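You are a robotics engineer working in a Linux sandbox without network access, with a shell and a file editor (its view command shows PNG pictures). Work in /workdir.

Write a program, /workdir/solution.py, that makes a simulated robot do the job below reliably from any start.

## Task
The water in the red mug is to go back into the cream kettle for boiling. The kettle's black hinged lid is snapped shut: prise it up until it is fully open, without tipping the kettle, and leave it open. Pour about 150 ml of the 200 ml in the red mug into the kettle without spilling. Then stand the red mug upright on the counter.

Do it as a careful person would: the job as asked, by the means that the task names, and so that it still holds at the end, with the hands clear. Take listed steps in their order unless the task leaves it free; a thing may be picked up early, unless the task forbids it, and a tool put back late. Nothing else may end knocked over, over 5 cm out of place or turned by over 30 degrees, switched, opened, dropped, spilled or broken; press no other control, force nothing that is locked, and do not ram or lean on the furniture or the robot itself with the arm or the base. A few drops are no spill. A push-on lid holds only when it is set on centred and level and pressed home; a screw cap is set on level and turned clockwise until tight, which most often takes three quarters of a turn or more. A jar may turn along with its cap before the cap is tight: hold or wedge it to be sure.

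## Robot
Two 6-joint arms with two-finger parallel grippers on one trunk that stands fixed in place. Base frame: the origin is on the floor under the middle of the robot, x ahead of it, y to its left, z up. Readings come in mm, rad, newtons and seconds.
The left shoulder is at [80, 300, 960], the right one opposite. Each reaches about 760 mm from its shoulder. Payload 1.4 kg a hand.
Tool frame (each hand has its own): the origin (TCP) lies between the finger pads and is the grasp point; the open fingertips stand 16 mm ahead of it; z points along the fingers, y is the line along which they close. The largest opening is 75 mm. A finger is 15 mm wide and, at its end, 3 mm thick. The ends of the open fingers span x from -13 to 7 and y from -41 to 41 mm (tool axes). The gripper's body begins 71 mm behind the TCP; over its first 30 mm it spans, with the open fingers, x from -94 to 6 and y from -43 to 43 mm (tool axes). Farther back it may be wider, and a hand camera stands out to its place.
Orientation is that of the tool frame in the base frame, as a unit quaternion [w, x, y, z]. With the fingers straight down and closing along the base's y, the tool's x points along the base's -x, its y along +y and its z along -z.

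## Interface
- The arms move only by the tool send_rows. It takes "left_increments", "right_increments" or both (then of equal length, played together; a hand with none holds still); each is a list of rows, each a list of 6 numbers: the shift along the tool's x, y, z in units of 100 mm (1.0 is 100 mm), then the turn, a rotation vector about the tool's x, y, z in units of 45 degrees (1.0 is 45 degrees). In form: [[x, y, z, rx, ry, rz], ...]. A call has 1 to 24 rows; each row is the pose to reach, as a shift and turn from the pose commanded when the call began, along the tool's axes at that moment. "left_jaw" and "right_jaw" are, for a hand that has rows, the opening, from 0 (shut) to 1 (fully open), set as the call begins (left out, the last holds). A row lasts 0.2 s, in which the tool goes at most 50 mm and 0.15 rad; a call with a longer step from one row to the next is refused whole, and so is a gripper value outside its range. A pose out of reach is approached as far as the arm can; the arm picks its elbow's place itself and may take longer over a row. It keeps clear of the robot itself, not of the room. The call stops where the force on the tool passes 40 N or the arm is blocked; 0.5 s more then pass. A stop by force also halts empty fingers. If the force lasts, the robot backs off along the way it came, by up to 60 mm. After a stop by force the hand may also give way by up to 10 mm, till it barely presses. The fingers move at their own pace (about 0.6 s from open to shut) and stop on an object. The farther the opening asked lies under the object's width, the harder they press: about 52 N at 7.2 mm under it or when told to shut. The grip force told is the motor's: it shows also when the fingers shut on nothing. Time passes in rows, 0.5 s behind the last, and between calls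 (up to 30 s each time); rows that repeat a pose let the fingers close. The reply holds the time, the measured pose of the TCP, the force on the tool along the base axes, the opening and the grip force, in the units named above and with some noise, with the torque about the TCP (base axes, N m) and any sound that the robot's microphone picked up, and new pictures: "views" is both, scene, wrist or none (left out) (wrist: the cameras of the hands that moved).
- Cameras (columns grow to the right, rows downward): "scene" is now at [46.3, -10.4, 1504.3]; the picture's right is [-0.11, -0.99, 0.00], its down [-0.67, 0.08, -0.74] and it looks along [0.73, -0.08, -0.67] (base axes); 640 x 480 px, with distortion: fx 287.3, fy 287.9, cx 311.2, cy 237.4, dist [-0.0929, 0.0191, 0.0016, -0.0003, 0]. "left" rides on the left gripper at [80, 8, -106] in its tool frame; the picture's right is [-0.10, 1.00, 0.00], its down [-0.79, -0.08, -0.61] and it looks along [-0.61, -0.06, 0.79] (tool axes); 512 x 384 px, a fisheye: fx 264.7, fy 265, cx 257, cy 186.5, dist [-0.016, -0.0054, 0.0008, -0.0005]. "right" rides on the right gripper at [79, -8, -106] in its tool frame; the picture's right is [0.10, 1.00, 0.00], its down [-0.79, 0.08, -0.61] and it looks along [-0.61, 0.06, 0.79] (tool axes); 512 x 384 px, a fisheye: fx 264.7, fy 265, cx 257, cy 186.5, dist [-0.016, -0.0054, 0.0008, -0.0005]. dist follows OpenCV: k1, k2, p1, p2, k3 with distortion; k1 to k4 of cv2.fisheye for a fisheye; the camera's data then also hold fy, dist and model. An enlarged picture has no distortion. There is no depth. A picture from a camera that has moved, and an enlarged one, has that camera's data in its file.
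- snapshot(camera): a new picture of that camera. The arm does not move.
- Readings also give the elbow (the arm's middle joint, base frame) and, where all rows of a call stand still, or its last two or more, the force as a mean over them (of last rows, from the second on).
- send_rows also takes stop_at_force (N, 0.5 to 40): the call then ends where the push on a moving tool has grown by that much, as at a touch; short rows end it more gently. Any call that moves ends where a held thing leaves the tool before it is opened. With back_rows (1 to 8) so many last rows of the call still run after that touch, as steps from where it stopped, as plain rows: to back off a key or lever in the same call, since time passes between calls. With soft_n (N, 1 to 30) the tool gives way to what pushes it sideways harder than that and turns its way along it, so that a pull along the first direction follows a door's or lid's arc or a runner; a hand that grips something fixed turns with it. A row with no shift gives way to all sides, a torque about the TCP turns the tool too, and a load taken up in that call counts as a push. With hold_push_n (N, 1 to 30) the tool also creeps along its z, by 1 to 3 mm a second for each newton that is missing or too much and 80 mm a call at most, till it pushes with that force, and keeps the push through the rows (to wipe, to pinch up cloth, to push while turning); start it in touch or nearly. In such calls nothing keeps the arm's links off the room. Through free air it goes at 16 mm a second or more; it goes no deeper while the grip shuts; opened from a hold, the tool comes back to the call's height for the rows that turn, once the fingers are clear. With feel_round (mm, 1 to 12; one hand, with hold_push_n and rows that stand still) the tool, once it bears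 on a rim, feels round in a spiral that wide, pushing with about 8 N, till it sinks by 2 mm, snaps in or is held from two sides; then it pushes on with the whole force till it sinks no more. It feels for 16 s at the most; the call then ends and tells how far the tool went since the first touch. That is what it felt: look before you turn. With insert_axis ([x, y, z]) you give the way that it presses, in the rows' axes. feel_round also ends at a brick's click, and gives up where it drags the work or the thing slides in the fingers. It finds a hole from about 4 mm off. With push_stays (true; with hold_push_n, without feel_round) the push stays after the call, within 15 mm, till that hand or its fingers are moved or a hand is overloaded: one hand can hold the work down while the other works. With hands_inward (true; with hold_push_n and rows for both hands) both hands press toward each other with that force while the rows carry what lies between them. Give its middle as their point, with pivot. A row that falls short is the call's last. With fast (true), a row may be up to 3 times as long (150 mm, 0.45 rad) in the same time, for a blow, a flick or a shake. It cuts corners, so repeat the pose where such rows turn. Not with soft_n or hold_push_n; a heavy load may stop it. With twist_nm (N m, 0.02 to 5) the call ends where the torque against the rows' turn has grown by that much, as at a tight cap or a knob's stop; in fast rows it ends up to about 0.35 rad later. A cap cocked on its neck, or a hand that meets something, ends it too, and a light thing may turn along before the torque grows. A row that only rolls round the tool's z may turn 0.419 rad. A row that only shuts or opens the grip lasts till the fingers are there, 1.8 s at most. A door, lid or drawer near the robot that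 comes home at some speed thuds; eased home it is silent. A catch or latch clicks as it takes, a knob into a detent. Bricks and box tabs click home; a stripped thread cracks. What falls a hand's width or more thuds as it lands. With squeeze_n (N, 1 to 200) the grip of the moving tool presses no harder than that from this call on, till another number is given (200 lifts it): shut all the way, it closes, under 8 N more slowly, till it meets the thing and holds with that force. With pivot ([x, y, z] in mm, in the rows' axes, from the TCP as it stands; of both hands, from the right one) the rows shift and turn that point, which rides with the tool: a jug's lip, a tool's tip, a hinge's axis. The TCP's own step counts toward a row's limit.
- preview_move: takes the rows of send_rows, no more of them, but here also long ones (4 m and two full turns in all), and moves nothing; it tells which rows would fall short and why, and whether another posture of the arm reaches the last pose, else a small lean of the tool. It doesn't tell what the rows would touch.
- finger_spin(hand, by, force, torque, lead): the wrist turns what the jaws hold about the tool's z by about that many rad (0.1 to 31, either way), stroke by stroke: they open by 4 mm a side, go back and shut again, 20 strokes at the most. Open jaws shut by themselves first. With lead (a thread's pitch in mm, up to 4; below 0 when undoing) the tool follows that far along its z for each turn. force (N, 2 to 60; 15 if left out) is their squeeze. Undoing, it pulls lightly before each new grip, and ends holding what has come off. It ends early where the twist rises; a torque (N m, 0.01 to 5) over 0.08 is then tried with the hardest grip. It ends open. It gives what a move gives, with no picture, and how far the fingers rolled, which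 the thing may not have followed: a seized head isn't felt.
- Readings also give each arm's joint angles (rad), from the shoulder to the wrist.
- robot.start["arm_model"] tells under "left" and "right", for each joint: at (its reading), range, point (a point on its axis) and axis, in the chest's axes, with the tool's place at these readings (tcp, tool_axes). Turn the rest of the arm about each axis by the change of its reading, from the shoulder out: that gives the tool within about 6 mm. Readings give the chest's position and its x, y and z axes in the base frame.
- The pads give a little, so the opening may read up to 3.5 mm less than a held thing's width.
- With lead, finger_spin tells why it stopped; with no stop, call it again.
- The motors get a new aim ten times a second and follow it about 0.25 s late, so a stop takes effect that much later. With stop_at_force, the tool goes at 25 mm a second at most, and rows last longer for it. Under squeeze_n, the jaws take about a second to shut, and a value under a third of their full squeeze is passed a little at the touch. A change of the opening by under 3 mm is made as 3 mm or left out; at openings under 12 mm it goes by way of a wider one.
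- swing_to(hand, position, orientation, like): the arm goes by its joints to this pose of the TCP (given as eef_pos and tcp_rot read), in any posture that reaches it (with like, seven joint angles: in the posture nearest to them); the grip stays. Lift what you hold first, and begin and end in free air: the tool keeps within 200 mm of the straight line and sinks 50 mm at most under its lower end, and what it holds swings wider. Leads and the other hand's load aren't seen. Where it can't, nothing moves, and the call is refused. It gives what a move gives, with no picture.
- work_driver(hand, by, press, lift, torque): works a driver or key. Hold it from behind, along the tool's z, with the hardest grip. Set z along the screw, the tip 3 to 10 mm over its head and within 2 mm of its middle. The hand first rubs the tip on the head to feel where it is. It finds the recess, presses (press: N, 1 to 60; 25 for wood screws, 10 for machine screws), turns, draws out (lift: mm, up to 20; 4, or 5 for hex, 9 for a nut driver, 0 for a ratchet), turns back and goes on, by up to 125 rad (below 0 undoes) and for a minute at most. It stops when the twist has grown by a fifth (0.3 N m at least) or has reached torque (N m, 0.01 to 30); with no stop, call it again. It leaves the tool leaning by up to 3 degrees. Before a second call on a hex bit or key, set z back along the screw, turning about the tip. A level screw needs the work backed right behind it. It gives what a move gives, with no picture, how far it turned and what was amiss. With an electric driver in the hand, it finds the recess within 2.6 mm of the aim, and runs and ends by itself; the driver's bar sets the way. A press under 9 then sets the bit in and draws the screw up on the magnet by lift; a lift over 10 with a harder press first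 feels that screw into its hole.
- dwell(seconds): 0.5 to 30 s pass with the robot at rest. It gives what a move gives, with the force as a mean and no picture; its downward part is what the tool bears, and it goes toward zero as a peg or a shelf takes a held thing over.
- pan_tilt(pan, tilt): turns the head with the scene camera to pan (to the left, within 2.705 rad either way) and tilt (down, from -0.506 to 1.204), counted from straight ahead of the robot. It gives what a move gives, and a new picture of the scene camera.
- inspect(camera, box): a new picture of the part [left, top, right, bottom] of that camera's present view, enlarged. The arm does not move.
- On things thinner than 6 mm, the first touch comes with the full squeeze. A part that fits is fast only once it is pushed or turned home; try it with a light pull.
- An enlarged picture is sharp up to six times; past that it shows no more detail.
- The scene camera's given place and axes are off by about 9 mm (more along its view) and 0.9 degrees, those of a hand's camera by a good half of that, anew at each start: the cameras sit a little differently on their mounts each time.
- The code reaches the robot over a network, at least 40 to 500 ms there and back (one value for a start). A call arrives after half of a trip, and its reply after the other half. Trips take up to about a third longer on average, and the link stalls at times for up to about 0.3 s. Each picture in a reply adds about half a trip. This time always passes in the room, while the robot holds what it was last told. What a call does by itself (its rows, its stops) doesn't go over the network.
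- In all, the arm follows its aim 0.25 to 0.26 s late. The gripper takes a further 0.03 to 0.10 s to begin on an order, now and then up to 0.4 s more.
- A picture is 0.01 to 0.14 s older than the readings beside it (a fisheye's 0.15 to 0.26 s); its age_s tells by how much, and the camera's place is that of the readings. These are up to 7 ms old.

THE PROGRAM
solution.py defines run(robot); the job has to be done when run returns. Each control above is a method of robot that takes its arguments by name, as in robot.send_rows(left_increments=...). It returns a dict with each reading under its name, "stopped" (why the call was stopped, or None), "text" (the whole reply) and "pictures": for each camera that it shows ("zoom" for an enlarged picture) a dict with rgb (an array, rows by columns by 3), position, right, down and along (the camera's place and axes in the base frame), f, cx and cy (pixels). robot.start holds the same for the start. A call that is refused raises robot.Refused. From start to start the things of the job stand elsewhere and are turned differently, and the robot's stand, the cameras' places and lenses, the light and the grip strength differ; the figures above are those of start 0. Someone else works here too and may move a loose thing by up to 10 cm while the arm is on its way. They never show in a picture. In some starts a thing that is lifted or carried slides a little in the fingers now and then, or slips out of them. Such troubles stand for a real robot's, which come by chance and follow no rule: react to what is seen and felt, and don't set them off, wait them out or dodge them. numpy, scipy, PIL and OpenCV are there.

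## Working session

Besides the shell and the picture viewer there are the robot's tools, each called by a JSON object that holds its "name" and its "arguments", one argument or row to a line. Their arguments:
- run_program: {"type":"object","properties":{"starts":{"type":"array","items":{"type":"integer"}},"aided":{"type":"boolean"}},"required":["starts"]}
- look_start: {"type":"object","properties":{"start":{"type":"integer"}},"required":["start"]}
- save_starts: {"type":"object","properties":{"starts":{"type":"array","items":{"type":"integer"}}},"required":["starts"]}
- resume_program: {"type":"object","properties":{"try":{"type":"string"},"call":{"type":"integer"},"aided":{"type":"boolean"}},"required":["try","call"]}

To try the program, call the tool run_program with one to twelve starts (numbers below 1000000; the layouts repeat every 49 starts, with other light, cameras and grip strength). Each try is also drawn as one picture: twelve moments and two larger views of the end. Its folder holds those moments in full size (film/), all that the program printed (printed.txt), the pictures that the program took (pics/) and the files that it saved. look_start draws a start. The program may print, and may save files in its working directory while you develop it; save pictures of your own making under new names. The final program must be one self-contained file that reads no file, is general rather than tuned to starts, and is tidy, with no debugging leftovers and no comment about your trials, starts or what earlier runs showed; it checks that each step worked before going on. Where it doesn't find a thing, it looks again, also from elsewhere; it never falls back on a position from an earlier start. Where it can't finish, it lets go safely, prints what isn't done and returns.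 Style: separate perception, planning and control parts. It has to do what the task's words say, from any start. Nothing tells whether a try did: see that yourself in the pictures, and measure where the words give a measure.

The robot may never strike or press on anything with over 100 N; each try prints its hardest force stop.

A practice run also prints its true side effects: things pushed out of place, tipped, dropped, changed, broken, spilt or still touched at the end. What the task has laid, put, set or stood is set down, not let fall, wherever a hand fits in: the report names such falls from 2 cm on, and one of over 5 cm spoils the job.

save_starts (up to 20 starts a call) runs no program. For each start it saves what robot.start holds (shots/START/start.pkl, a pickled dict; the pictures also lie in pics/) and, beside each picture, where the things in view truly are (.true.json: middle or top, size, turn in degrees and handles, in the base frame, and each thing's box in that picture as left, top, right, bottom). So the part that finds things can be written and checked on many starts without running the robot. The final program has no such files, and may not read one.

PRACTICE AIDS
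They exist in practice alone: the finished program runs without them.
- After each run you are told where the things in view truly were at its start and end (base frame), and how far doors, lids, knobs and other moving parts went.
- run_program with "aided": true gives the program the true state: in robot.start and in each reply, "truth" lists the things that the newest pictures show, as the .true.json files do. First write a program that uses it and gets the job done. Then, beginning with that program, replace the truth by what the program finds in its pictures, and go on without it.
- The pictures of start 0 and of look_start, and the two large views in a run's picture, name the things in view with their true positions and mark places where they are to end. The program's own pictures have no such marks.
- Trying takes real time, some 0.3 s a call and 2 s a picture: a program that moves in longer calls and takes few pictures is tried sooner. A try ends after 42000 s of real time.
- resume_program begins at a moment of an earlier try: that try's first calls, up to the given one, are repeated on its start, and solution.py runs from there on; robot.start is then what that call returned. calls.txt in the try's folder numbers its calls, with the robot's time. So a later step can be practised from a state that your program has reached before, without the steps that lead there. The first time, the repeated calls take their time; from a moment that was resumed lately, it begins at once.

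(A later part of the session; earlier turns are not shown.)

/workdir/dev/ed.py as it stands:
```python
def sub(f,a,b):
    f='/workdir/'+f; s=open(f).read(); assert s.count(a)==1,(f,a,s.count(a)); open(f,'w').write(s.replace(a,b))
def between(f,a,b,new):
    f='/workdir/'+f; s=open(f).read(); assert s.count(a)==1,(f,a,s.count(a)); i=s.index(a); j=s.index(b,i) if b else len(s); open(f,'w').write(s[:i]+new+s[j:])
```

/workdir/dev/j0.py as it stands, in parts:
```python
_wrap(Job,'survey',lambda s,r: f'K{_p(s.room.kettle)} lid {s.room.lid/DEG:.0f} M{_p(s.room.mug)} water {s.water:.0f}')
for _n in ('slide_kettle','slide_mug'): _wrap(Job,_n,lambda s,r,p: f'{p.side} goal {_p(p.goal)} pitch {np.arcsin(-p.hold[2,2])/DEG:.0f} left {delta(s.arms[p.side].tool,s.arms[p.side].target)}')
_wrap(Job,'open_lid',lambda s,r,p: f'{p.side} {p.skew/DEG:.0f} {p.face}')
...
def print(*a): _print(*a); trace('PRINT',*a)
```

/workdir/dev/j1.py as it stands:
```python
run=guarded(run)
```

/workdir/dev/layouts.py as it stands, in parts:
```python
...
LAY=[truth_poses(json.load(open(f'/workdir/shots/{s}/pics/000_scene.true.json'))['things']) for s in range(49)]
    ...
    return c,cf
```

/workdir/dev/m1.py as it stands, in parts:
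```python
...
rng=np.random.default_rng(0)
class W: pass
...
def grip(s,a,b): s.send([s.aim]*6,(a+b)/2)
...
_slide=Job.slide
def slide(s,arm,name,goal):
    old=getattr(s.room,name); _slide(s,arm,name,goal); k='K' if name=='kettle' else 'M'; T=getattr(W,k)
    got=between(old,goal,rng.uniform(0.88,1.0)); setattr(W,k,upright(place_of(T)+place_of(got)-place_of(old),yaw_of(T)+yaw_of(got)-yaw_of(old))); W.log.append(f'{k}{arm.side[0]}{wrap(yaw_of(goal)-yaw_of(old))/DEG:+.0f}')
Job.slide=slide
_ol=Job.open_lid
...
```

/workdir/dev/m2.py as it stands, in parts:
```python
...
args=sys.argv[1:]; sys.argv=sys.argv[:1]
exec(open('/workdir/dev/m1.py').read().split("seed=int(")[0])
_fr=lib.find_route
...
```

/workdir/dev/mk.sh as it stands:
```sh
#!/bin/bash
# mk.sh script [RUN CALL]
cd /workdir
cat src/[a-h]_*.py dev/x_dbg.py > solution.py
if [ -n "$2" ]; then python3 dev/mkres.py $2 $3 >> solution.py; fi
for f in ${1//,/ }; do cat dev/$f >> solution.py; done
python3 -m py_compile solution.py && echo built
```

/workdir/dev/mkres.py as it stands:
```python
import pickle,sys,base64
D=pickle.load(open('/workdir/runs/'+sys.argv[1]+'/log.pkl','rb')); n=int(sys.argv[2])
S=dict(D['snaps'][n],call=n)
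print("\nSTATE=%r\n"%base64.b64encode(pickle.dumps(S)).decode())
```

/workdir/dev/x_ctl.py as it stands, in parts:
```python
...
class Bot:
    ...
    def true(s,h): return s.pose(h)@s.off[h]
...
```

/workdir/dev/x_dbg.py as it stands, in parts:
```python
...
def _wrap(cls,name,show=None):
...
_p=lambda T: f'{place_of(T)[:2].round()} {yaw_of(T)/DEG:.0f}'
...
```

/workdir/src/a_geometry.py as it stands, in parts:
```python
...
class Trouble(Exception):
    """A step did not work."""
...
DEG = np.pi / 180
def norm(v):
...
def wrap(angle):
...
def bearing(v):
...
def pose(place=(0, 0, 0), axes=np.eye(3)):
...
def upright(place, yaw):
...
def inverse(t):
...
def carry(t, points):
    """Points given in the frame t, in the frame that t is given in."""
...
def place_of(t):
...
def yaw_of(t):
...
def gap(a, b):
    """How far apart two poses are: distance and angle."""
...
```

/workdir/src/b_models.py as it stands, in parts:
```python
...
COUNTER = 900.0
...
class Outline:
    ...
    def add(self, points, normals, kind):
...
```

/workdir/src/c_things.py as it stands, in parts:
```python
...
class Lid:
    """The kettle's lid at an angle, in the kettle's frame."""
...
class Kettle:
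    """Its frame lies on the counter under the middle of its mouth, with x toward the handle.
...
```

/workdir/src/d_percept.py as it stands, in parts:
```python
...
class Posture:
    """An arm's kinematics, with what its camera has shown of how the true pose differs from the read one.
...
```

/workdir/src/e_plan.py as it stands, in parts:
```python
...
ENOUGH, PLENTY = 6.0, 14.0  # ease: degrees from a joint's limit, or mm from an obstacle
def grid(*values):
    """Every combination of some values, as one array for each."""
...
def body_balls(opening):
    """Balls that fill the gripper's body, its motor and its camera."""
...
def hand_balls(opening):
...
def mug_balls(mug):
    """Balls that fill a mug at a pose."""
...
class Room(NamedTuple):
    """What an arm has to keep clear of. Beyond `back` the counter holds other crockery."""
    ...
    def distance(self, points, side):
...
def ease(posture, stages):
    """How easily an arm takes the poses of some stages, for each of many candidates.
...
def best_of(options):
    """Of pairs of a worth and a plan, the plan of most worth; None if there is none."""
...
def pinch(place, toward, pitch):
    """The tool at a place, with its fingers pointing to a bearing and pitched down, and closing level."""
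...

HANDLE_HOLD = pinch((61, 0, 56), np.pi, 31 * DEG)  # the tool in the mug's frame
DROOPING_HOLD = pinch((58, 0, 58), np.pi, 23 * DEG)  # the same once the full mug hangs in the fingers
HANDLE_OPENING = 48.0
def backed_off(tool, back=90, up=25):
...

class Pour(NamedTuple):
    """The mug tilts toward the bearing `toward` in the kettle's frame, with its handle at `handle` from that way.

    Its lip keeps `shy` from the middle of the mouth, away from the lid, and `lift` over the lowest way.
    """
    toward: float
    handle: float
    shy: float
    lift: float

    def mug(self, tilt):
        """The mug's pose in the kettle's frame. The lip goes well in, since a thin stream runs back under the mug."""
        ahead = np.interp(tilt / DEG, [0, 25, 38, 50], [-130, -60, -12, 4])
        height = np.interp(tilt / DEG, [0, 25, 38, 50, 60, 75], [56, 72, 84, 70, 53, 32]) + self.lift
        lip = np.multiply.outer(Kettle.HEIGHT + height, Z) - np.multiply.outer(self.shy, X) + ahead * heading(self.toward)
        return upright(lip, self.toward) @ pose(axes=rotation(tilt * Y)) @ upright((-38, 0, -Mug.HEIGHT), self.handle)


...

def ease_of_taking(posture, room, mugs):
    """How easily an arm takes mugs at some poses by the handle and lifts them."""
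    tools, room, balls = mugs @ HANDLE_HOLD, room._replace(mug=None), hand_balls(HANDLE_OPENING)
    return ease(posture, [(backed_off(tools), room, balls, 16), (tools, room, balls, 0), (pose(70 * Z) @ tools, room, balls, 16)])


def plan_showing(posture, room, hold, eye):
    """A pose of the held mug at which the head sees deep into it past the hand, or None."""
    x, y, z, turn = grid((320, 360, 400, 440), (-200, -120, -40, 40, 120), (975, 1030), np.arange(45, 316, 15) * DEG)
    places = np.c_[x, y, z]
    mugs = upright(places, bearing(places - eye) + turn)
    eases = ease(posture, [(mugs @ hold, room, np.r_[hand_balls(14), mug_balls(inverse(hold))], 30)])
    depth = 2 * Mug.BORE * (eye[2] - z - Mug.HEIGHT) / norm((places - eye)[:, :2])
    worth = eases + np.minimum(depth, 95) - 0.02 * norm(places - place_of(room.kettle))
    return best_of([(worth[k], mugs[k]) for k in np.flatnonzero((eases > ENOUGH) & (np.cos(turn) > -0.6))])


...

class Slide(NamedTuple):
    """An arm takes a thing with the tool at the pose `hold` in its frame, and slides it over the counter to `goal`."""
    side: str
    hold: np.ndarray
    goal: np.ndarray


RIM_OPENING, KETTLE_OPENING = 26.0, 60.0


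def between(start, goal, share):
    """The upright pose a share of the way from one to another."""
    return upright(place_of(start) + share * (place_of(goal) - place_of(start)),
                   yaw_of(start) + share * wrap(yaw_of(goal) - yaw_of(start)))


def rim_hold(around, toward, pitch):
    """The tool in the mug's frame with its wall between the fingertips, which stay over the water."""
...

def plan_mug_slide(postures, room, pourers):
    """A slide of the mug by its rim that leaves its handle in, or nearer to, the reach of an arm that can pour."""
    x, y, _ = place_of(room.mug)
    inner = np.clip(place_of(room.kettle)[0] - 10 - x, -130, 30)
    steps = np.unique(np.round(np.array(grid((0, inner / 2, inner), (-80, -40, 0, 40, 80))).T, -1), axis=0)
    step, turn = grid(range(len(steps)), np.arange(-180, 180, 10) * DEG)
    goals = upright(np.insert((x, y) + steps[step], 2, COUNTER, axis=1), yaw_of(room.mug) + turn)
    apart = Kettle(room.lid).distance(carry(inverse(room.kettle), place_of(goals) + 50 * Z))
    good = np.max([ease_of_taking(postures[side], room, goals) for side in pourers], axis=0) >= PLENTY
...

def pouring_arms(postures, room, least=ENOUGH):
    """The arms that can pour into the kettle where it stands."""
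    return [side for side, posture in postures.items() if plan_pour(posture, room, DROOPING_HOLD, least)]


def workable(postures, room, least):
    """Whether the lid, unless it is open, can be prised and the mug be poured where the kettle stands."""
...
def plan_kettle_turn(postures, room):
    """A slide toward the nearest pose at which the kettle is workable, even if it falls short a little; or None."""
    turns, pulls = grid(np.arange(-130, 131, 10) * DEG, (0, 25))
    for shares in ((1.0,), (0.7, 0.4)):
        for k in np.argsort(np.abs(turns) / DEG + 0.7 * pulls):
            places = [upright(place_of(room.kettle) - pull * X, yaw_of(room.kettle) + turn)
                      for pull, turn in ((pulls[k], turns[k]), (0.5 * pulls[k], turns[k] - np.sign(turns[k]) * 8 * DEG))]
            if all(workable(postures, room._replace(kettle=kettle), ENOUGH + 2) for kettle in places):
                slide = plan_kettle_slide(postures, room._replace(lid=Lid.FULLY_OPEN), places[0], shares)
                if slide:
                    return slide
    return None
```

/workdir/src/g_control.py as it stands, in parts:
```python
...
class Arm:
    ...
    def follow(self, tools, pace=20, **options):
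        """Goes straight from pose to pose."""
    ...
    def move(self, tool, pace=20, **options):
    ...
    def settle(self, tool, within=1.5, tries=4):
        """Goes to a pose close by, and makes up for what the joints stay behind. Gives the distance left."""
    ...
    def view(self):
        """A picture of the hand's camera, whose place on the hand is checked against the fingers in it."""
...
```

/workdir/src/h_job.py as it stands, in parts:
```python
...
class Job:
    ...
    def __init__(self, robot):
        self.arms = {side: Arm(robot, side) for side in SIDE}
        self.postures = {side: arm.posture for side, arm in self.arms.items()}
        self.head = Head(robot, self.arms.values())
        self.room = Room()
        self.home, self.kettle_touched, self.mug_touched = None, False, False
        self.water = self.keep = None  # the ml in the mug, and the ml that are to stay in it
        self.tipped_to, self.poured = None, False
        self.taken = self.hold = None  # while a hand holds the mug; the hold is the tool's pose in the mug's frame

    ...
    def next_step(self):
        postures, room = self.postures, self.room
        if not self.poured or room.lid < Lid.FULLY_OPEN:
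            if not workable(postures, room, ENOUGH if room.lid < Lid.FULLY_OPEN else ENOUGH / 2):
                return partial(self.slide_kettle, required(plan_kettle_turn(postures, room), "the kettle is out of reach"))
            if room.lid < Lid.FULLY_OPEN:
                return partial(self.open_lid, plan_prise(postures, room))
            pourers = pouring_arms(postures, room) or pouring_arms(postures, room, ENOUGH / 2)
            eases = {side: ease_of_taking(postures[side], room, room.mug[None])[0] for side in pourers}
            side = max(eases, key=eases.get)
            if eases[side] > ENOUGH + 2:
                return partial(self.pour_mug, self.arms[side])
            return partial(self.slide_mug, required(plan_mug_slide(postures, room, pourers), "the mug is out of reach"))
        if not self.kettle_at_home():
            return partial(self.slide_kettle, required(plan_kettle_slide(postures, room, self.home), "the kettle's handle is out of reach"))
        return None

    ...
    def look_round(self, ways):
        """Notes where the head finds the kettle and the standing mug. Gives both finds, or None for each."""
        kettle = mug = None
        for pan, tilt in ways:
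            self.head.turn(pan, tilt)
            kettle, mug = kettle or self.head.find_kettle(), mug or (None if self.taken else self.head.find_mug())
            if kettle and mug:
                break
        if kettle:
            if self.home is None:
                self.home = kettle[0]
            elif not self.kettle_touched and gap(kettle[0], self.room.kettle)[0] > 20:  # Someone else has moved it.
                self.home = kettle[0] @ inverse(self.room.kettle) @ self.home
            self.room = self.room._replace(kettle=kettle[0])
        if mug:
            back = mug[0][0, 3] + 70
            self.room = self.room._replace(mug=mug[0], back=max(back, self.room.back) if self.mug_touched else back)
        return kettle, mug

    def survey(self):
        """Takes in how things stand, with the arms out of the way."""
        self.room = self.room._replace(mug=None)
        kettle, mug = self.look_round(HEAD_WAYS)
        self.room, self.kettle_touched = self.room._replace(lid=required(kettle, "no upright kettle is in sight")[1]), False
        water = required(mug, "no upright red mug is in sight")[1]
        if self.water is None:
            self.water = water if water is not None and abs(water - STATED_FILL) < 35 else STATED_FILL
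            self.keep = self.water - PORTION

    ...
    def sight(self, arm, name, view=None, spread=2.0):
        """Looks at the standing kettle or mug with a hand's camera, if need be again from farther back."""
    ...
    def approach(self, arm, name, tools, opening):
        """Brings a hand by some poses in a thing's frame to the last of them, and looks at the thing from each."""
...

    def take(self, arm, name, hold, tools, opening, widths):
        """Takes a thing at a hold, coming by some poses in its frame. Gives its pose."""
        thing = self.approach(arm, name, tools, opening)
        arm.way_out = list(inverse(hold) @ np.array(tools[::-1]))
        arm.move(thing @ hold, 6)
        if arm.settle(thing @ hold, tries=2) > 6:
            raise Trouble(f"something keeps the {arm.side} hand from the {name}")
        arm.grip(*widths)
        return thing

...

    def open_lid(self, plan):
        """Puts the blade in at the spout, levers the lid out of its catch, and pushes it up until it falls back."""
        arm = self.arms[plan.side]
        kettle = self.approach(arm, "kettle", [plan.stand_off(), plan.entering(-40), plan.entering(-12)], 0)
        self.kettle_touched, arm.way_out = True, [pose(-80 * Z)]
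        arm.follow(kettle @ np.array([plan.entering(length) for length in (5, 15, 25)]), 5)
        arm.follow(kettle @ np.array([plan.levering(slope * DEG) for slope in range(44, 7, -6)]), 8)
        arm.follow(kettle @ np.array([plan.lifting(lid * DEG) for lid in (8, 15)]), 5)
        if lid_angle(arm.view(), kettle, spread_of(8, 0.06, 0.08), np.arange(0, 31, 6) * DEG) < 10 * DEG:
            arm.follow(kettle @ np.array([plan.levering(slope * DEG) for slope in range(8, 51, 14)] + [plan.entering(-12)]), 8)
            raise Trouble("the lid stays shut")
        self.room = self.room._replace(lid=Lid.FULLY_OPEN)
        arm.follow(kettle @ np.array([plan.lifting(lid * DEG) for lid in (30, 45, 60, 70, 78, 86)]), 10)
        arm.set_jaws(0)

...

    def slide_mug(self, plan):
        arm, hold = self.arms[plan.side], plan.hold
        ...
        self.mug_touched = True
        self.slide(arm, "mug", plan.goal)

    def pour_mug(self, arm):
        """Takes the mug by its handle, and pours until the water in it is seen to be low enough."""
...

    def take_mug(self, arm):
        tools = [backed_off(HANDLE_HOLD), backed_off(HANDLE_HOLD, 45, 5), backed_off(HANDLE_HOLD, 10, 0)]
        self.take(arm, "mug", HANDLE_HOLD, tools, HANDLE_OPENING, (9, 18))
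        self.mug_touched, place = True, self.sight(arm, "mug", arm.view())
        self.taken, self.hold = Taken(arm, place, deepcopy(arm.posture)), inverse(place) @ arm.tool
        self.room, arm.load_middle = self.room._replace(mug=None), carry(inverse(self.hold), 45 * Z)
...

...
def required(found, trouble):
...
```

```bash
cd /workdir/dev; python3 - <<'E'
from ed import sub,between
between('src/e_plan.py','HANDLE_HOLD = pinch','class Pour(','''def backed_off(tool, back, up):
    return pose(up * Z) @ tool @ pose(-back * Z)


class Grasp(NamedTuple):
    """The tool's pose in a thing's frame, the way there (mm back and up), the opening for it, and the widths of a good grip."""
    hold: np.ndarray
    way: tuple
    opening: float
    widths: tuple

    def tools(self):
        return [backed_off(self.hold, back, up) for back, up in self.way]


HANDLE_HOLD = pinch((61, 0, 56), np.pi, 31 * DEG)
DROOPING_HOLD = pinch((58, 0, 58), np.pi, 23 * DEG)  # the same once the full mug hangs in the fingers
BY_HANDLE = Grasp(HANDLE_HOLD, ((90, 25), (45, 5), (10, 0)), 48, (9, 18))
by_rim = partial(Grasp, way=((50, 45), (20, 23)), opening=26, widths=(1.5, 14))
by_kettle_handle = partial(Grasp, way=((80, 0), (40, 0)), opening=60, widths=(15, 30))


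''')
between('src/e_plan.py','def ease_of_taking','def plan_showing','''def ease_of_taking(posture, room, mugs):
    """How easily an arm takes mugs at some poses by the handle and lifts them."""
    tools, room, balls = mugs @ HANDLE_HOLD, room._replace(mug=None), hand_balls(BY_HANDLE.opening)
    return ease(posture, [(mugs @ BY_HANDLE.tools()[0], room, balls, 16), (tools, room, balls, 0), (pose(70 * Z) @ tools, room, balls, 16)])


''')
between('src/e_plan.py','class Slide(','def between','''class Slide(NamedTuple):
    """An arm takes a thing and slides it over the counter to the pose `goal`."""
    side: str
    grasp: Grasp
    goal: np.ndarray


''')
between('src/e_plan.py','def plan_mug_slide','def pouring_arms','''def mug_goals(postures, room, pourers):
    """Poses to slide the mug to that bring its handle into, or nearer to, the reach of an arm that can pour; and their costs."""
    x, y, _ = place_of(room.mug)
    inner = np.clip(place_of(room.kettle)[0] - 10 - x, -130, 30)
    steps = np.unique(np.round(np.array(grid((0, inner / 2, inner), (-80, -40, 0, 40, 80))).T, -1), axis=0)
    step, turn = grid(range(len(steps)), np.arange(-180, 180, 10) * DEG)
    goals = upright(np.insert((x, y) + steps[step], 2, COUNTER, axis=1), yaw_of(room.mug) + turn)
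    apart = Kettle(room.lid).distance(carry(inverse(room.kettle), place_of(goals) + 50 * Z))
    good = np.max([ease_of_taking(postures[side], room, goals) for side in pourers], axis=0) >= PLENTY
    good &= np.roll(good.reshape(-1, 36), 1, 1).ravel() & np.roll(good.reshape(-1, 36), -1, 1).ravel() & (apart > 100)
    if not good.any():
        return goals[:0], np.zeros(0)
    rest = (np.abs(wrap(turn[:, None] - turn[good])) / DEG + norm(steps[step][:, None] - steps[step][good])).min(1)
    costs = 25 * (rest > 0) + 0.3 * rest + 0.05 * np.abs(turn) / DEG + 0.05 * norm(steps[step]) + 0.01 * steps[step, 0]
    chosen = (rest < rest[(turn == 0) & ~steps[step].any(1)].min()) & (np.abs(turn) < 135 * DEG) & (apart > 90) | good
    return goals[chosen], costs[chosen]


def plan_mug_slide(postures, room, pourers):
    """The best slide of the mug, by its rim or its handle, toward an arm that can pour; or None."""
    goals, costs = mug_goals(postures, room, pourers)
    if not len(goals):
        return None
    mugs = [between(room.mug, goals, share) for share in (0, 0.33, 0.67, 1)]
    around, way, pitch = grid(np.arange(30, 331, 15) * DEG, (1, -1), np.array([33, 45, 60, 75]) * DEG)
    rims = by_rim(rim_hold(around, around + way * np.pi / 2, pitch))
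    (far, near), bare, balls, options = rims.tools(), room._replace(mug=None), body_balls(rims.opening), []
    for side, posture in postures.items():
        eases = np.min([ease_of_taking(posture, room, mug) for mug in mugs], axis=0)
        options += [(eases[k] - costs[k] + 8, Slide(side, BY_HANDLE, goals[k])) for k in np.flatnonzero(eases > ENOUGH)]
        first = ease(posture, [(room.mug @ tools, room, balls, keep) for tools, keep in ((far, 16), (near, 0), (rims.hold, 0))])
        hold, goal = grid(np.flatnonzero(first > ENOUGH), np.arange(len(goals)))
        if len(hold):
            tools = [mug[goal] @ rims.hold[hold] for mug in mugs] + [goals[goal] @ far[hold]]
            eases = np.minimum(first[hold], ease(posture, [(t, bare, balls, 12) for t in tools]))
            worth = eases - costs[goal] + 10 * np.minimum(pitch[hold], 50 * DEG)
            options += [(worth[k], Slide(side, by_rim(rims.hold[hold[k]]), goals[goal[k]])) for k in np.flatnonzero(eases > ENOUGH)]
    return best_of(options)


def plan_kettle_slide(postures, room, goal, shares=(1.0, 0.7, 0.4)):
    """A slide of the kettle by its handle to a pose, or a share of the way there; None if there is none."""
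    aside, pitch = grid(np.arange(-90, 91, 15) * DEG, np.array([15, 30, 45]) * DEG)
    grasps = by_kettle_handle(pinch((124, 0, 120), np.pi + aside, pitch) @ pose(3 * Z))
    holds, far, balls = grasps.hold, grasps.tools()[0], hand_balls(grasps.opening)
    for share in shares:
        kettles, options = [between(room.kettle, goal, part) for part in np.linspace(0, share, 5)], []
        gaps = [Kettle(0.0).distance(carry(inverse(kettle), mug_balls(room.mug)[:, :3])).min() for kettle in kettles]
        if min(gaps) < min(45, gaps[0] - 3):
            continue
        way = [(kettles[0], far)] + [(kettle, holds) for kettle in kettles] + [(kettles[-1], far)]
        for side, posture in postures.items():
            eases = ease(posture, [(kettle @ tools, room._replace(kettle=kettle), balls, 0) for kettle, tools in way])
            worth = eases - 3 * np.abs(aside) - 5 * np.abs(pitch - 25 * DEG)
            options += [(worth[k], Slide(side, by_kettle_handle(holds[k]), kettles[-1])) for k in np.flatnonzero(eases > ENOUGH)]
        if options:
            return best_of(options)
    return None


''')
between('src/e_plan.py','    turns, pulls = grid(np.arange(-130',None,'''    turns, pulls = grid(np.arange(-130, 131, 10) * DEG, (0, 25))
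    for least, shares in ((ENOUGH + 2, (1.0,)), (ENOUGH, (1.0,)), (ENOUGH, (0.7, 0.4))):
        for k in np.argsort(np.abs(turns) / DEG + 0.7 * pulls):
            places = [upright(place_of(room.kettle) - pull * X, yaw_of(room.kettle) + turn)
                      for pull, turn in ((pulls[k], turns[k]), (0.5 * pulls[k], turns[k] - np.sign(turns[k]) * 8 * DEG))]
            slide = plan_kettle_slide(postures, room._replace(lid=Lid.FULLY_OPEN), places[0], shares)
            if slide and all(workable(postures, room._replace(kettle=kettle), least) for kettle in places):
                return slide
    return None
''')
between('src/h_job.py','    def take(self, arm','    def open_lid','''    def take(self, arm, name, grasp):
        tools = grasp.tools()
        thing = self.approach(arm, name, tools, grasp.opening)
        arm.way_out = list(inverse(grasp.hold) @ np.array(tools[::-1]))
        arm.move(thing @ grasp.hold, 6)
        if arm.settle(thing @ grasp.hold, tries=2) > 6:
            raise Trouble(f"something keeps the {arm.side} hand from the {name}")
        arm.grip(*grasp.widths)
        self.touched.add(name)

    def slide(self, name, plan):
        """Takes the kettle or the mug and slides it over the counter."""
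        arm = self.arms[plan.side]
        self.take(arm, name, plan.grasp)
        thing = getattr(self.room, name)
        tools = np.array([between(thing, plan.goal, share) for share in np.linspace(0, 1, 13)[1:]]) @ inverse(thing) @ arm.tool
        arm.follow(tools, 12)
        arm.settle(tools[-1], 4, 2)
        self.room = self.room._replace(**{name: plan.goal})

    # The lid

''')
between('src/h_job.py','    def slide_mug','    def pour_mug','')
sub('src/h_job.py','''        tools = [backed_off(HANDLE_HOLD), backed_off(HANDLE_HOLD, 45, 5), backed_off(HANDLE_HOLD, 10, 0)]
        self.take(arm, "mug", HANDLE_HOLD, tools, HANDLE_OPENING, (9, 18))
        self.mug_touched, place = True, self.sight(arm, "mug", arm.view())
''','''        self.take(arm, "mug", BY_HANDLE)
        place = self.sight(arm, "mug", arm.view())
''')
sub('src/h_job.py',"self.kettle_touched, arm.way_out = True, [pose(-80 * Z)]","self.touched.add(\"kettle\")\n        arm.way_out = [pose(-80 * Z)]")
sub('src/h_job.py',"self.home, self.kettle_touched, self.mug_touched = None, False, False","self.home = None  # where the kettle is to stand in the end\n        self.touched = set()  # the things that a hand has touched since the last survey")
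sub('src/h_job.py',"elif not self.kettle_touched and gap(","elif \"kettle\" not in self.touched and gap(")
sub('src/h_job.py',"""            back = mug[0][0, 3] + 70
            self.room = self.room._replace(mug=mug[0], back=max(back, self.room.back) if self.mug_touched else back)
""","""            self.room = self.room._replace(mug=mug[0], back=max(mug[0][0, 3] + 70, self.room.back))
""")
sub('src/h_job.py','''self.room, self.kettle_touched = self.room._replace(lid=required(kettle, "no upright kettle is in sight")[1]), False''','''self.room, self.touched = self.room._replace(lid=required(kettle, "no upright kettle is in sight")[1]), set()''')
sub('src/h_job.py','partial(self.slide_kettle, required(plan_kettle_turn','partial(self.slide, "kettle", required(plan_kettle_turn')
sub('src/h_job.py','partial(self.slide_kettle, required(plan_kettle_slide','partial(self.slide, "kettle", required(plan_kettle_slide')
sub('src/h_job.py','partial(self.slide_mug, ','partial(self.slide, "mug", ')
E
cd ..; grep -n "back" src/e_plan.py | head -5; grep -n "mug_touched\|kettle_touched\|_OPENING" src/*.py | cut -c1-120; python3 - <<'E'
import json
for s in range(49):
    T=json.load(open(f'/workdir/shots/{s}/pics/000_scene.true.json'))['things']
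    m=[t for t in T if t['name']=='mug']; k=[t for t in T if t['name']=='kettle lid'][0]
    print(s,int(k['centre'][0]),[tuple(int(v) for v in t['centre'][:2]) for t in m],end=' | ' if s%2==0 else '\n')
E
```

```text
49:    back = unit(np.cross(wrist - knuckle, heading(q[..., 0] + np.pi / 2)))
50:    middles = [wrist, wrist + 55 * back, knuckle, knuckle + 45 * back]
57:    """What an arm has to keep clear of. Beyond `back` the counter holds other crockery."""
61:    back: float = 800.0
67:                 box_distance(points, (self.back, -900, 0), (1200, 900, COUNTER + 100)),
src/b_models.py:14:FULL_OPENING = 75.0
src/g_control.py:16:        self.opening = FULL_OPENING  # what the jaws open to when they let go
src/g_control.py:46:            options[self.side + "_jaw"] = opening / FULL_OPENING
src/g_control.py:88:    def travel(self, room, q, opening=FULL_OPENING):
0 580 [(578, -57)] | 1 446 [(415, -198), (649, 50), (649, -270)]
2 541 [(618, -118)] | 3 464 [(426, -161), (630, 100)]
4 541 [(448, 37)] | 5 401 [(433, -167)]
6 498 [(507, -141), (687, -220), (687, 100)] | 7 551 [(683, -161), (850, -273)]
8 544 [(478, -73)] | 9 545 [(578, -229), (739, -270), (739, 50)]
10 516 [(479, -130), (750, -263)] | 11 542 [(557, -120)]
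12 493 [(409, -200)] | 13 565 [(547, -282), (850, -346)]
14 576 [(628, -237)] | 15 535 [(572, -157), (780, -220), (780, 100)]
16 581 [(608, -178)] | 17 544 [(514, -95), (725, -220)]
18 525 [(570, -132), (707, -220)] | 19 598 [(700, -208), (850, -288)]
20 581 [(559, -180)] | 21 547 [(520, -120), (750, -197)]
22 556 [(539, -120)] | 23 597 [(681, -152)]
24 569 [(446, -32)] | 25 609 [(528, -149)]
26 499 [(433, -128), (714, -220)] | 27 551 [(425, -213), (750, -292)]
28 464 [(573, -169), (719, -220)] | 29 531 [(385, -111)]
30 564 [(601, -130), (786, -220)] | 31 536 [(492, -59)]
32 559 [(625, -174), (803, -220)] | 33 526 [(455, -131), (750, -223)]
34 589 [(501, -134)] | 35 554 [(642, -160), (791, -320)]
36 512 [(555, -196)] | 37 566 [(586, -198)]
38 507 [(495, -251), (753, -270)] | 39 597 [(693, -224), (850, -294)]
40 539 [(431, 51)] | 41 562 [(643, -117)]
42 505 [(636, -200)] | 43 519 [(484, -207), (750, -286)]
44 569 [(649, -170)] | 45 538 [(594, -216), (750, -303)]
46 581 [(575, -270), (791, -320)] | 47 604 [(461, -81)]
48 541 [(594, -80)] | 
```

```bash
cd /workdir/dev; python3 - <<'E'
from ed import sub,between
sub('src/e_plan.py',"back: float = 800.0","back: float = 450.0")
between('dev/m1.py',"def slide(s,arm,name,goal):","Job.slide=slide","""def slide(s,name,plan):
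    old=getattr(s.room,name); _slide(s,name,plan); goal=plan.goal; k='K' if name=='kettle' else 'M'; T=getattr(W,k)
    got=between(old,goal,rng.uniform(0.88,1.0)); setattr(W,k,upright(place_of(T)+place_of(got)-place_of(old),yaw_of(T)+yaw_of(got)-yaw_of(old))); W.log.append(f'{k}{plan.side[0]}{"h" if plan.grasp is BY_HANDLE else ""}{wrap(yaw_of(goal)-yaw_of(old))/DEG:+.0f}')
""")
sub('dev/j0.py',"""for _n in ('slide_kettle','slide_mug'): _wrap(Job,_n,lambda s,r,p: f'{p.side} goal {_p(p.goal)} pitch {np.arcsin(-p.hold[2,2])/DEG:.0f} left""","""_wrap(Job,'slide',lambda s,r,n,p: f'{p.side} goal {_p(p.goal)} open {p.grasp.opening} pitch {np.arcsin(-p.grasp.hold[2,2])/DEG:.0f} left""")
E
cd ..; time dev/r m1 23 5 19 2 2>&1 | cut -c1-250; cat > dev/z3.py <<'E'
from layouts import *
K,M=LAY[5]; room=Room(K,Lid.FULLY_OPEN,None,M[0,3]+70); P=Posture('left'); hold=DROOPING_HOLD; eye=np.array([46.,-10,1504])
x, y, z, turn = grid((320, 360, 400, 440), (-200, -120, -40, 40, 120,280,360), (975, 1030,1085), np.arange(45, 316, 15) * DEG)
places = np.c_[x, y, z]; mugs = upright(places, bearing(places - eye) + turn)
e = ease(P, [(mugs @ hold, room, np.r_[hand_balls(14), mug_balls(inverse(hold))], 30)])
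ok=np.cos(turn)>-0.6
for k in np.argsort(-e*ok)[:15]: print(places[k],round(turn[k]/DEG),e[k])
E
dev/r z3
```

```text
23 ok Kl+100 lid Mrh-30 tipl[  0 -90  10  12] Kl-94 | K 10 6 | 241s wet 55 n 111 cpu 9
5 ok lid Mr-40 tipl[330 -90  10   0] NOSHOW | K 0 0 | 160s wet 53 n 75 cpu 7
19 ok Kl-70 lid Mr-60 tipr[60 75 22  0] Kl+69 | K 1 3 | 228s wet 47 n 108 cpu 9
2 ok Kl-30 lid Mr+100 Mr+20 tipl[ 0 90 10 12] Kl+31 | K 5 2 | 259s wet 49 n 123 cpu 11
[ 320 -200 1085] 120 14.0
[ 320 -120 1085] 120 14.0
[320 -40 975] 120 14.0
[ 320 -200  975] 120 14.0
[360 360 975] 120 14.0
[360 360 975] 105 14.0
[ 360  360 1030] 120 14.0
[ 360  360 1030] 105 14.0
[ 360 -200 1085] 120 14.0
[ 320  360 1085] 120 14.0
[ 360  360 1085] 105 14.0
[ 360  360 1085] 120 14.0
[ 400  360 1085] 120 14.0
[ 400  360 1085] 105 14.0
[ 320  360 1030] 105 14.0
real	0m35.945s
user	0m34.242s
sys	0m1.626s
```

```bash
cd /workdir/dev; python3 - <<'E'
from ed import sub,between
sub('src/e_plan.py',"mug_balls(inverse(hold))], 30)])","mug_balls(inverse(hold))], 20)])")
E
cd ..; dev/r m1 5 2>&1 | cut -c1-250; dev/mk.sh j0.py,j1.py
```

```text
5 ok lid Mr-40 tipl[330 -90  10   0] | K 0 0 | 163s wet 56 n 77 cpu 7
built
```

{"name": "run_program", "arguments": {
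  "starts": [36,0],
  "aided": true
}}

```text
start 36: the program crashed; ended at 157 s after 92 calls; force stops 0; side effects: mug red is still touched; picture: runs/022_start36/film.png
truly, at the start (base frame, mm): kettle lid middle [512.0, 57.0, 1099.0], turned to -0.0 degrees (shut 0.0, open 82.0); mug middle [555.0, -196.0, 947.0], turned -130.0 degrees; kettle middle [539.0, 65.0, 998.0], turned 19.0 degrees; tea counter top [510.0, 0.0, 900.0], turned -90.0 degrees; sponge middle [450.0, 530.0, 916.0]; kettle switch middle [593.0, -18.0, 922.0], turned to -0.0 degrees (shut 0.0, open 14.0)
truly, at the end (base frame, mm): kettle lid middle [581.0, 83.0, 1156.0], turned to 81.9 degrees (shut 0.0, open 82.0); mug middle [558.0, -194.0, 949.0], turned -130.0 degrees; kettle middle [561.0, 76.0, 998.0], turned 19.0 degrees; tea counter top [510.0, 0.0, 900.0], turned -90.0 degrees; mug middle [756.0, -270.0, 947.0], turned 38.0 degrees; kettle switch middle [615.0, -8.0, 922.0], turned to 0.0 degrees (shut 0.0, open 14.0); sponge middle [450.0, 530.0, 916.0]; mug middle [756.0, 50.0, 947.0], turned 136.0 degrees; coffee machine cord middle [897.0, -476.0, 972.0]
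truly, parts that move: kettle lid turns from 0 (shut) to 82 (open) degrees: -0 at the start, -0 to 81.9 on the way, 81.9 at the end; kettle switch turns from 0 (shut) to 14 (open) degrees: -0 at the start, -0 to -0 on the way, 0 at the end; coffee machine switch turns from -7 (shut) to 7 (open) degrees: -7 at the start, -7 to -7 on the way, -7 at the end; coffee machine lid turns from 0 (shut) to 100 (open) degrees: -0 at the start, -0 to -0 on the way, -0 at the end
 line 222, in _deepcopy_dict
    y[deepcopy(key, memo)] = deepcopy(value, memo)
                             ~~~~~~~~^^^^^^^^^^^^^
    y = copier(x, memo)
    y[deepcopy(key, memo)] = deepcopy(value, memo)
                             ~~~~~~~~^^^^^^^^^^^^^
    y = copier(x, memo)
    y = [deepcopy(a, memo) for a in x]
         ~~~~~~~~^^^^^^^^^
    y = copier(x, memo)
    append(deepcopy(a, memo))
           ~~~~~~~~^^^^^^^^^
    y = _reconstruct(x, memo, *rv)
    state = deepcopy(state, memo)
    y = copier(x, memo)
    y[deepcopy(key, memo)] = deepcopy(value, memo)
                             ~~~~~~~~^^^^^^^^^^^^^
    y = _reconstruct(x, memo, *rv)
    if hasattr(y, '__setstate__'):
       ~~~~~~~^^^^^^^^^^^^^^^^^^^
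  File "solution.py", line 1754, in __getattr__
    f=getattr(s._r,n)
              ^^^^
  File "solution.py", line 1754, in __getattr__
    f=getattr(s._r,n)
              ^^^^
  File "solution.py", line 1754, in __getattr__
    f=getattr(s._r,n)
              ^^^^
  [Previous line repeated 970 more times]
RecursionError: maximum recursion depth exceeded

start 0: the program crashed; ended at 197 s after 110 calls; force stops 0; side effects: kettle was pushed out of place; mug red is still touched; picture: runs/022_start0/film.png
truly, at the start (base frame, mm): kettle lid middle [580.0, 157.0, 1099.0], turned to -0.0 degrees (shut 0.0, open 82.0); mug middle [578.0, -57.0, 947.0], turned 64.0 degrees; kettle middle [563.0, 180.0, 998.0], turned 127.0 degrees; tea counter top [510.0, 100.0, 900.0], turned -90.0 degrees; kettle switch middle [626.0, 257.0, 922.0], turned to -0.0 degrees (shut 0.0, open 14.0); sponge middle [450.0, 630.0, 916.0]; coffee machine switch middle [645.0, -608.0, 923.0], turned to -7.0 degrees (shut -7.0, open 7.0)
truly, at the end (base frame, mm): kettle lid middle [619.0, 218.0, 1156.0], turned to 81.9 degrees (shut 0.0, open 82.0); mug middle [573.0, -64.0, 952.0], turned 124.0 degrees; kettle middle [612.0, 197.0, 998.0], turned 71.0 degrees; tea counter top [510.0, 100.0, 900.0], turned -90.0 degrees; mug middle [783.0, -170.0, 947.0], turned 38.0 degrees; mug middle [783.0, 150.0, 947.0], turned 136.0 degrees
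truly, parts that move: kettle lid turns from 0 (shut) to 82 (open) degrees: -0 at the start, -0 to 81.9 on the way, 81.9 at the end; kettle switch turns from 0 (shut) to 14 (open) degrees: -0 at the start, -0 to -0 on the way, 0 at the end; coffee machine switch turns from -7 (shut) to 7 (open) degrees: -7 at the start, -7 to -7 on the way, -7 at the end
 line 222, in _deepcopy_dict
    y[deepcopy(key, memo)] = deepcopy(value, memo)
                             ~~~~~~~~^^^^^^^^^^^^^
    y = copier(x, memo)
    y[deepcopy(key, memo)] = deepcopy(value, memo)
                             ~~~~~~~~^^^^^^^^^^^^^
    y = copier(x, memo)
    y = [deepcopy(a, memo) for a in x]
         ~~~~~~~~^^^^^^^^^
    y = copier(x, memo)
    append(deepcopy(a, memo))
           ~~~~~~~~^^^^^^^^^
    y = _reconstruct(x, memo, *rv)
    state = deepcopy(state, memo)
    y = copier(x, memo)
    y[deepcopy(key, memo)] = deepcopy(value, memo)
                             ~~~~~~~~^^^^^^^^^^^^^
    y = _reconstruct(x, memo, *rv)
    if hasattr(y, '__setstate__'):
       ~~~~~~~^^^^^^^^^^^^^^^^^^^
  File "solution.py", line 1754, in __getattr__
    f=getattr(s._r,n)
              ^^^^
  File "solution.py", line 1754, in __getattr__
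    f=getattr(s._r,n)
              ^^^^
  File "solution.py", line 1754, in __getattr__
    f=getattr(s._r,n)
              ^^^^
  [Previous line repeated 970 more times]
RecursionError: maximum recursion depth exceeded
```

```bash
cd /workdir; grep -v "^   look\|^   standing\|File\|^    \|TEXT" runs/022_start36/trace.txt | cut -c1-210 | head -60
```

```text
5s #2 > survey
6s #5 < survey K[513.  56.] 20 lid 0 M[ 576. -182.] -129 water 201  K[512.  56.] y19.0 t0 lid -0.0 M[555.0, -196.0, 947.0] y-130.0 t0
6s #5 > open_lid
15s #7 > sees_moved
15s #8 < sees_moved False  K[512.  56.] y19.0 t0 lid -0.0 M[555.0, -196.0, 947.0] y-130.0 t0
   lid_angle 0.0 [ -6. -14. -19. -19. -19. -19.] 0.29  K[534.  67.] y19.0 t0 lid -0.0 M[555.0, -196.0, 947.0] y-130.0 t0
52s #27 ! open_lid Trouble('the lid stays shut')  K[532.  66.] y19.0 t0 lid -0.0 M[555.0, -196.0, 947.0] y-130.0 t0
PRINT Trouble: the lid stays shut.
66s #34 > survey
67s #37 < survey K[534.  67.] 20 lid 0 M[ 576. -182.] -129 water 201  K[532.  66.] y19.0 t0 lid -0.0 M[555.0, -196.0, 947.0] y-130.0 t0
67s #37 > open_lid
76s #39 > sees_moved
76s #40 < sees_moved False  K[532.  66.] y19.0 t0 lid -0.0 M[555.0, -196.0, 947.0] y-130.0 t0
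   lid_angle 12.0 [ 2.  7. 34. 24.  3. -2.] 0.71  K[534.  67.] y19.0 t0 lid 10.5 M[555.0, -196.0, 947.0] y-130.0 t0
106s #55 < open_lid right 20 -1  K[534.  67.] y19.0 t0 lid 81.9 M[555.0, -196.0, 947.0] y-130.0 t0
115s #58 > survey
   lid_angle 82.0 [81. 68. 33. 28.] 0.74  K[534.  67.] y19.0 t0 lid 81.9 M[555.0, -196.0, 947.0] y-130.0 t0
116s #61 < survey K[535.  67.] 18 lid 82 M[ 576. -182.] -129 water 201  K[534.  67.] y19.0 t0 lid 81.9 M[555.0, -196.0, 947.0] y-130.0 t0
116s #61 > pour_mug
116s #61 > take mug
124s #62 > sees_moved
124s #63 < sees_moved False  K[534.  67.] y19.0 t0 lid 81.9 M[555.0, -196.0, 947.0] y-130.0 t0
154s #90 < take right width 12.9  K[534.  67.] y19.0 t0 lid 81.9 M[557.0, -194.0, 949.0] y-130.0 t2
157s #92 ! pour_mug RecursionError('maximum recursion depth exceeded')  K[534.  67.] y19.0 t0 lid 81.9 M[558.0, -194.0, 949.0] y-130.0 t2
Traceback (most recent call last):
RecursionError: maximum recursion depth exceeded

real 234 calls 92 in calls 215
```

```bash
cd /workdir; grep -v "^   standing\|File\|^    " runs/022_start0/trace.txt | cut -c1-210 | head -70
```

```text
5s #2 > survey
6s #5 < survey K[589. 158.] 127 lid 0 M[585. -71.] 65 water 202  K[580. 157.] y127.0 t0 lid -0.0 M[578.0, -57.0, 947.0] y64.0 t0
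6s #5 > slide kettle
6s #5 > take kettle
14s #6 > sees_moved
14s #7 < sees_moved False  K[580. 157.] y127.0 t0 lid -0.0 M[578.0, -57.0, 947.0] y64.0 t0
   look Kettle 0.63 span 60 off [-4.5 -5.5 -1.6  0.5 -0.  -1.3]
   look Kettle 0.61 span 16 off [ 0.9  1.9 -0.   0.3  0.2 -0.5]
29s #16 < take left width 22.3  K[579. 158.] y126.0 t0 lid -0.0 M[578.0, -57.0, 947.0] y64.0 t0
40s #21 < slide left goal [589. 158.] 67 open 60 pitch 15 left [ 3.1  3.2 -0.3  0.9 -0.6  0.9]  K[594. 166.] y68.0 t0 lid -0.0 M[578.0, -57.0, 947.0] y64.0 t0
50s #25 > survey
51s #28 < survey K[601. 167.] 69 lid 0 M[585. -71.] 65 water 202  K[594. 166.] y68.0 t0 lid -0.0 M[578.0, -57.0, 947.0] y64.0 t0
51s #28 > open_lid
58s #29 > sees_moved
58s #30 < sees_moved False  K[594. 166.] y68.0 t0 lid -0.0 M[578.0, -57.0, 947.0] y64.0 t0
   look Kettle 0.71 span 60 off [ 1.3 -1.6 -4.6 -1.3  0.3 -2.5]
   look Kettle 0.63 span 17 off [-1.  -0.1  0.3  0.  -0.1 -0.5]
   look Kettle 0.62 span 13 off [ 0.2 -1.6  0.5  0.1 -0.  -0.9]
   lid_angle 12.0 [17.  7. 25. 18. 13. -9.] 0.59  K[603. 170.] y71.0 t0 lid 13.6 M[578.0, -57.0, 947.0] y64.0 t0
94s #49 < open_lid left -50 1  K[603. 170.] y71.0 t0 lid 81.9 M[578.0, -57.0, 947.0] y64.0 t0
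102s #51 > survey
   lid_angle 82.0 [101.  79.  56.  57.] 0.75  K[603. 170.] y71.0 t0 lid 81.9 M[578.0, -57.0, 947.0] y64.0 t0
103s #54 < survey K[609. 173.] 71 lid 82 M[585. -71.] 65 water 202  K[603. 170.] y71.0 t0 lid 81.9 M[578.0, -57.0, 947.0] y64.0 t0
103s #54 > slide mug
103s #54 > take mug
111s #55 > sees_moved
111s #56 < sees_moved False  K[603. 170.] y71.0 t0 lid 81.9 M[578.0, -57.0, 947.0] y64.0 t0
   look Mug 0.78 span 60 off [-13.3   0.2   6.8  -0.3  -1.8   1.4]
   look Mug 0.8 span 16 off [ 0.4 -1.3  1.6 -0.1  0.3 -0.6]
132s #71 < take right width 8.1  K[603. 170.] y71.0 t0 lid 81.9 M[583.0, -59.0, 948.0] y58.0 t1
142s #75 < slide right goal [585. -71.] 135 open 26 pitch 33 left [-1.9  0.3  0.1 -0.1 -0.   0.5]  K[603. 170.] y71.0 t0 lid 81.9 M[570.0, -62.0, 950.0] y127.0 t2
152s #79 > survey
   lid_angle 82.0 [102.  77.  55.  57.] 0.76  K[603. 170.] y71.0 t0 lid 81.9 M[570.0, -60.0, 947.0] y124.0 t0
153s #82 < survey K[609. 173.] 71 lid 82 M[595. -72.] 125 water 202  K[603. 170.] y71.0 t0 lid 81.9 M[570.0, -60.0, 947.0] y124.0 t0
153s #82 > pour_mug
153s #82 > take mug
162s #83 > sees_moved
162s #84 < sees_moved False  K[603. 170.] y71.0 t0 lid 81.9 M[570.0, -60.0, 947.0] y124.0 t0
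   look Mug 0.91 span 57 off [  0.8 -10.   -7.    6.1   2.6   2.2]
   look Mug 0.78 span 17 off [-5.7  6.4 -1.7 -0.4 -0.1 -0.5]
   look Mug 0.79 span 12 off [ 2.3  2.8  1.6 -0.5 -0.1  0.3]
   look Mug 0.74 span 12 off [-5.9  2.3 -1.5 -0.8 -0.5  0.1]
   look Mug 0.79 span 12 off [ 0.2  1.6  1.5 -0.5 -0.7 -0.1]
193s #108 < take left width 12.8  K[603. 170.] y71.0 t0 lid 81.9 M[571.0, -62.0, 948.0] y125.0 t1
   look Mug 0.77 span 12 off [ 2.3 -5.6 -1.  -0.3 -0.1  0.2]
196s #110 ! pour_mug RecursionError('maximum recursion depth exceeded')  K[603. 170.] y71.0 t0 lid 81.9 M[573.0, -64.0, 952.0] y124.0 t6
Traceback (most recent call last):
RecursionError: maximum recursion depth exceeded

real 283 calls 110 in calls 264
```

```bash
cd /workdir; grep -v "^   standing\|File\|^    " runs/022_start36/trace.txt | cut -c1-170 | sed -n 3,32p; cat dev/v4.py dev/w3.py; dev/r w3 022_start36 8 27 | cut -c1-170
```

```text
6s #5 > open_lid
15s #7 > sees_moved
15s #8 < sees_moved False  K[512.  56.] y19.0 t0 lid -0.0 M[555.0, -196.0, 947.0] y-130.0 t0
   look Kettle 0.7 span 60 off [-5.1  3.  -0.1  0.6  0.   0.3]
   look Kettle 0.68 span 17 off [ 1.  -0.5  2.   0.1  0.1  0.1]
   look Kettle 0.67 span 12 off [ 1.4 -2.  -0.6  0.   0.  -0.1]
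   lid_angle 0.0 [ -6. -14. -19. -19. -19. -19.] 0.29  K[534.  67.] y19.0 t0 lid -0.0 M[555.0, -196.0, 947.0] y-130.0 t0
52s #27 ! open_lid Trouble('the lid stays shut')  K[532.  66.] y19.0 t0 lid -0.0 M[555.0, -196.0, 947.0] y-130.0 t0
PRINT Trouble: the lid stays shut.
66s #34 > survey
67s #37 < survey K[534.  67.] 20 lid 0 M[ 576. -182.] -129 water 201  K[532.  66.] y19.0 t0 lid -0.0 M[555.0, -196.0, 947.0] y-130.0 t0
67s #37 > open_lid
76s #39 > sees_moved
76s #40 < sees_moved False  K[532.  66.] y19.0 t0 lid -0.0 M[555.0, -196.0, 947.0] y-130.0 t0
   look Kettle 0.68 span 57 off [-1.3  1.2 -1.5 -0.1 -0.1  0. ]
   look Kettle 0.68 span 16 off [ 0.8 -1.4  1.1  0.1 -0.1 -0.1]
   look Kettle 0.68 span 12 off [ 1.1 -1.8  0.4  0.1  0.1 -0. ]
   lid_angle 12.0 [ 2.  7. 34. 24.  3. -2.] 0.71  K[534.  67.] y19.0 t0 lid 10.5 M[555.0, -196.0, 947.0] y-130.0 t0
106s #55 < open_lid right 20 -1  K[534.  67.] y19.0 t0 lid 81.9 M[555.0, -196.0, 947.0] y-130.0 t0
115s #58 > survey
   lid_angle 82.0 [81. 68. 33. 28.] 0.74  K[534.  67.] y19.0 t0 lid 81.9 M[555.0, -196.0, 947.0] y-130.0 t0
116s #61 < survey K[535.  67.] 18 lid 82 M[ 576. -182.] -129 water 201  K[534.  67.] y19.0 t0 lid 81.9 M[555.0, -196.0, 947.0] y-130.0 t0
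116s #61 > pour_mug
116s #61 > take mug
124s #62 > sees_moved
124s #63 < sees_moved False  K[534.  67.] y19.0 t0 lid 81.9 M[555.0, -196.0, 947.0] y-130.0 t0
   look Mug 0.96 span 60 off [ 0.6  9.2 -8.5 -4.8  3.9 -0.5]
   look Mug 0.89 span 17 off [-4.6 -7.2 -3.5  1.   0.   0.1]
   look Mug 0.91 span 12 off [-0.5 -3.5  1.5  0.7 -0.4 -0.2]
   look Mug 0.88 span 12 off [-3.3 -1.6 -1.2  0.7 -0.6  0.3]
from lib import *
L=pickle.load(open(sys.argv[1]+'/log.pkl','rb'))['looks']
lo,hi=float(sys.argv[2]),float(sys.argv[3]); ims=[]; last=None
for e in L:
    if lo<=e['clock']<=hi and (last is None or not np.array_equal(last,e['rgb'])):
        last=e['rgb']; im=e['rgb'][...,::-1].copy(); cv2.putText(im,f"{e['clock']:.0f}",(40,20),0,0.6,(0,255,255),1); ims.append(cv2.resize(im,(512,384)))
print(len(ims)); mont(ims,'out/v1.png',3,float(sys.argv[4]) if len(sys.argv)>4 else 1.0)
from lib import *
np.set_printoptions(precision=1)
S=pickle.load(open(sys.argv[1]+'/log.pkl','rb'))['sent']
for i,e in enumerate(S):
    if int(sys.argv[2])<=e.get('call',i)<=int(sys.argv[3]):
        T=lambda q: forward(e['side'],q)[0]
        P=Posture(e['side']); P.state=e['state']; t=P.tool(e['q'])
        print(e.get('call',i),e['side'][0],'tool',place_of(t),'pitch',round(np.arcsin(-t[2,2])/DEG,1),'read',place_of(T(e['q'])),'q-aim',delta(T(e['q']),T(e['aim']))[:3],'cmd-q',(e['cmd']-e['q'])/DEG,'W',round(e['load'][0],1),'F',np.array(e['F']),'M',np.round(np.array(e['M'])*100).astype(int))Traceback (most recent call last):
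  File "/workdir/dev/w3.py", line 3, in <module>
    S=pickle.load(open(sys.argv[1]+'/log.pkl','rb'))['sent']
                  ~~~~^^^^^^^^^^^^^^^^^^^^^^^^^^^^^
FileNotFoundError: [Errno 2] No such file or directory: '022_start36/log.pkl'
```

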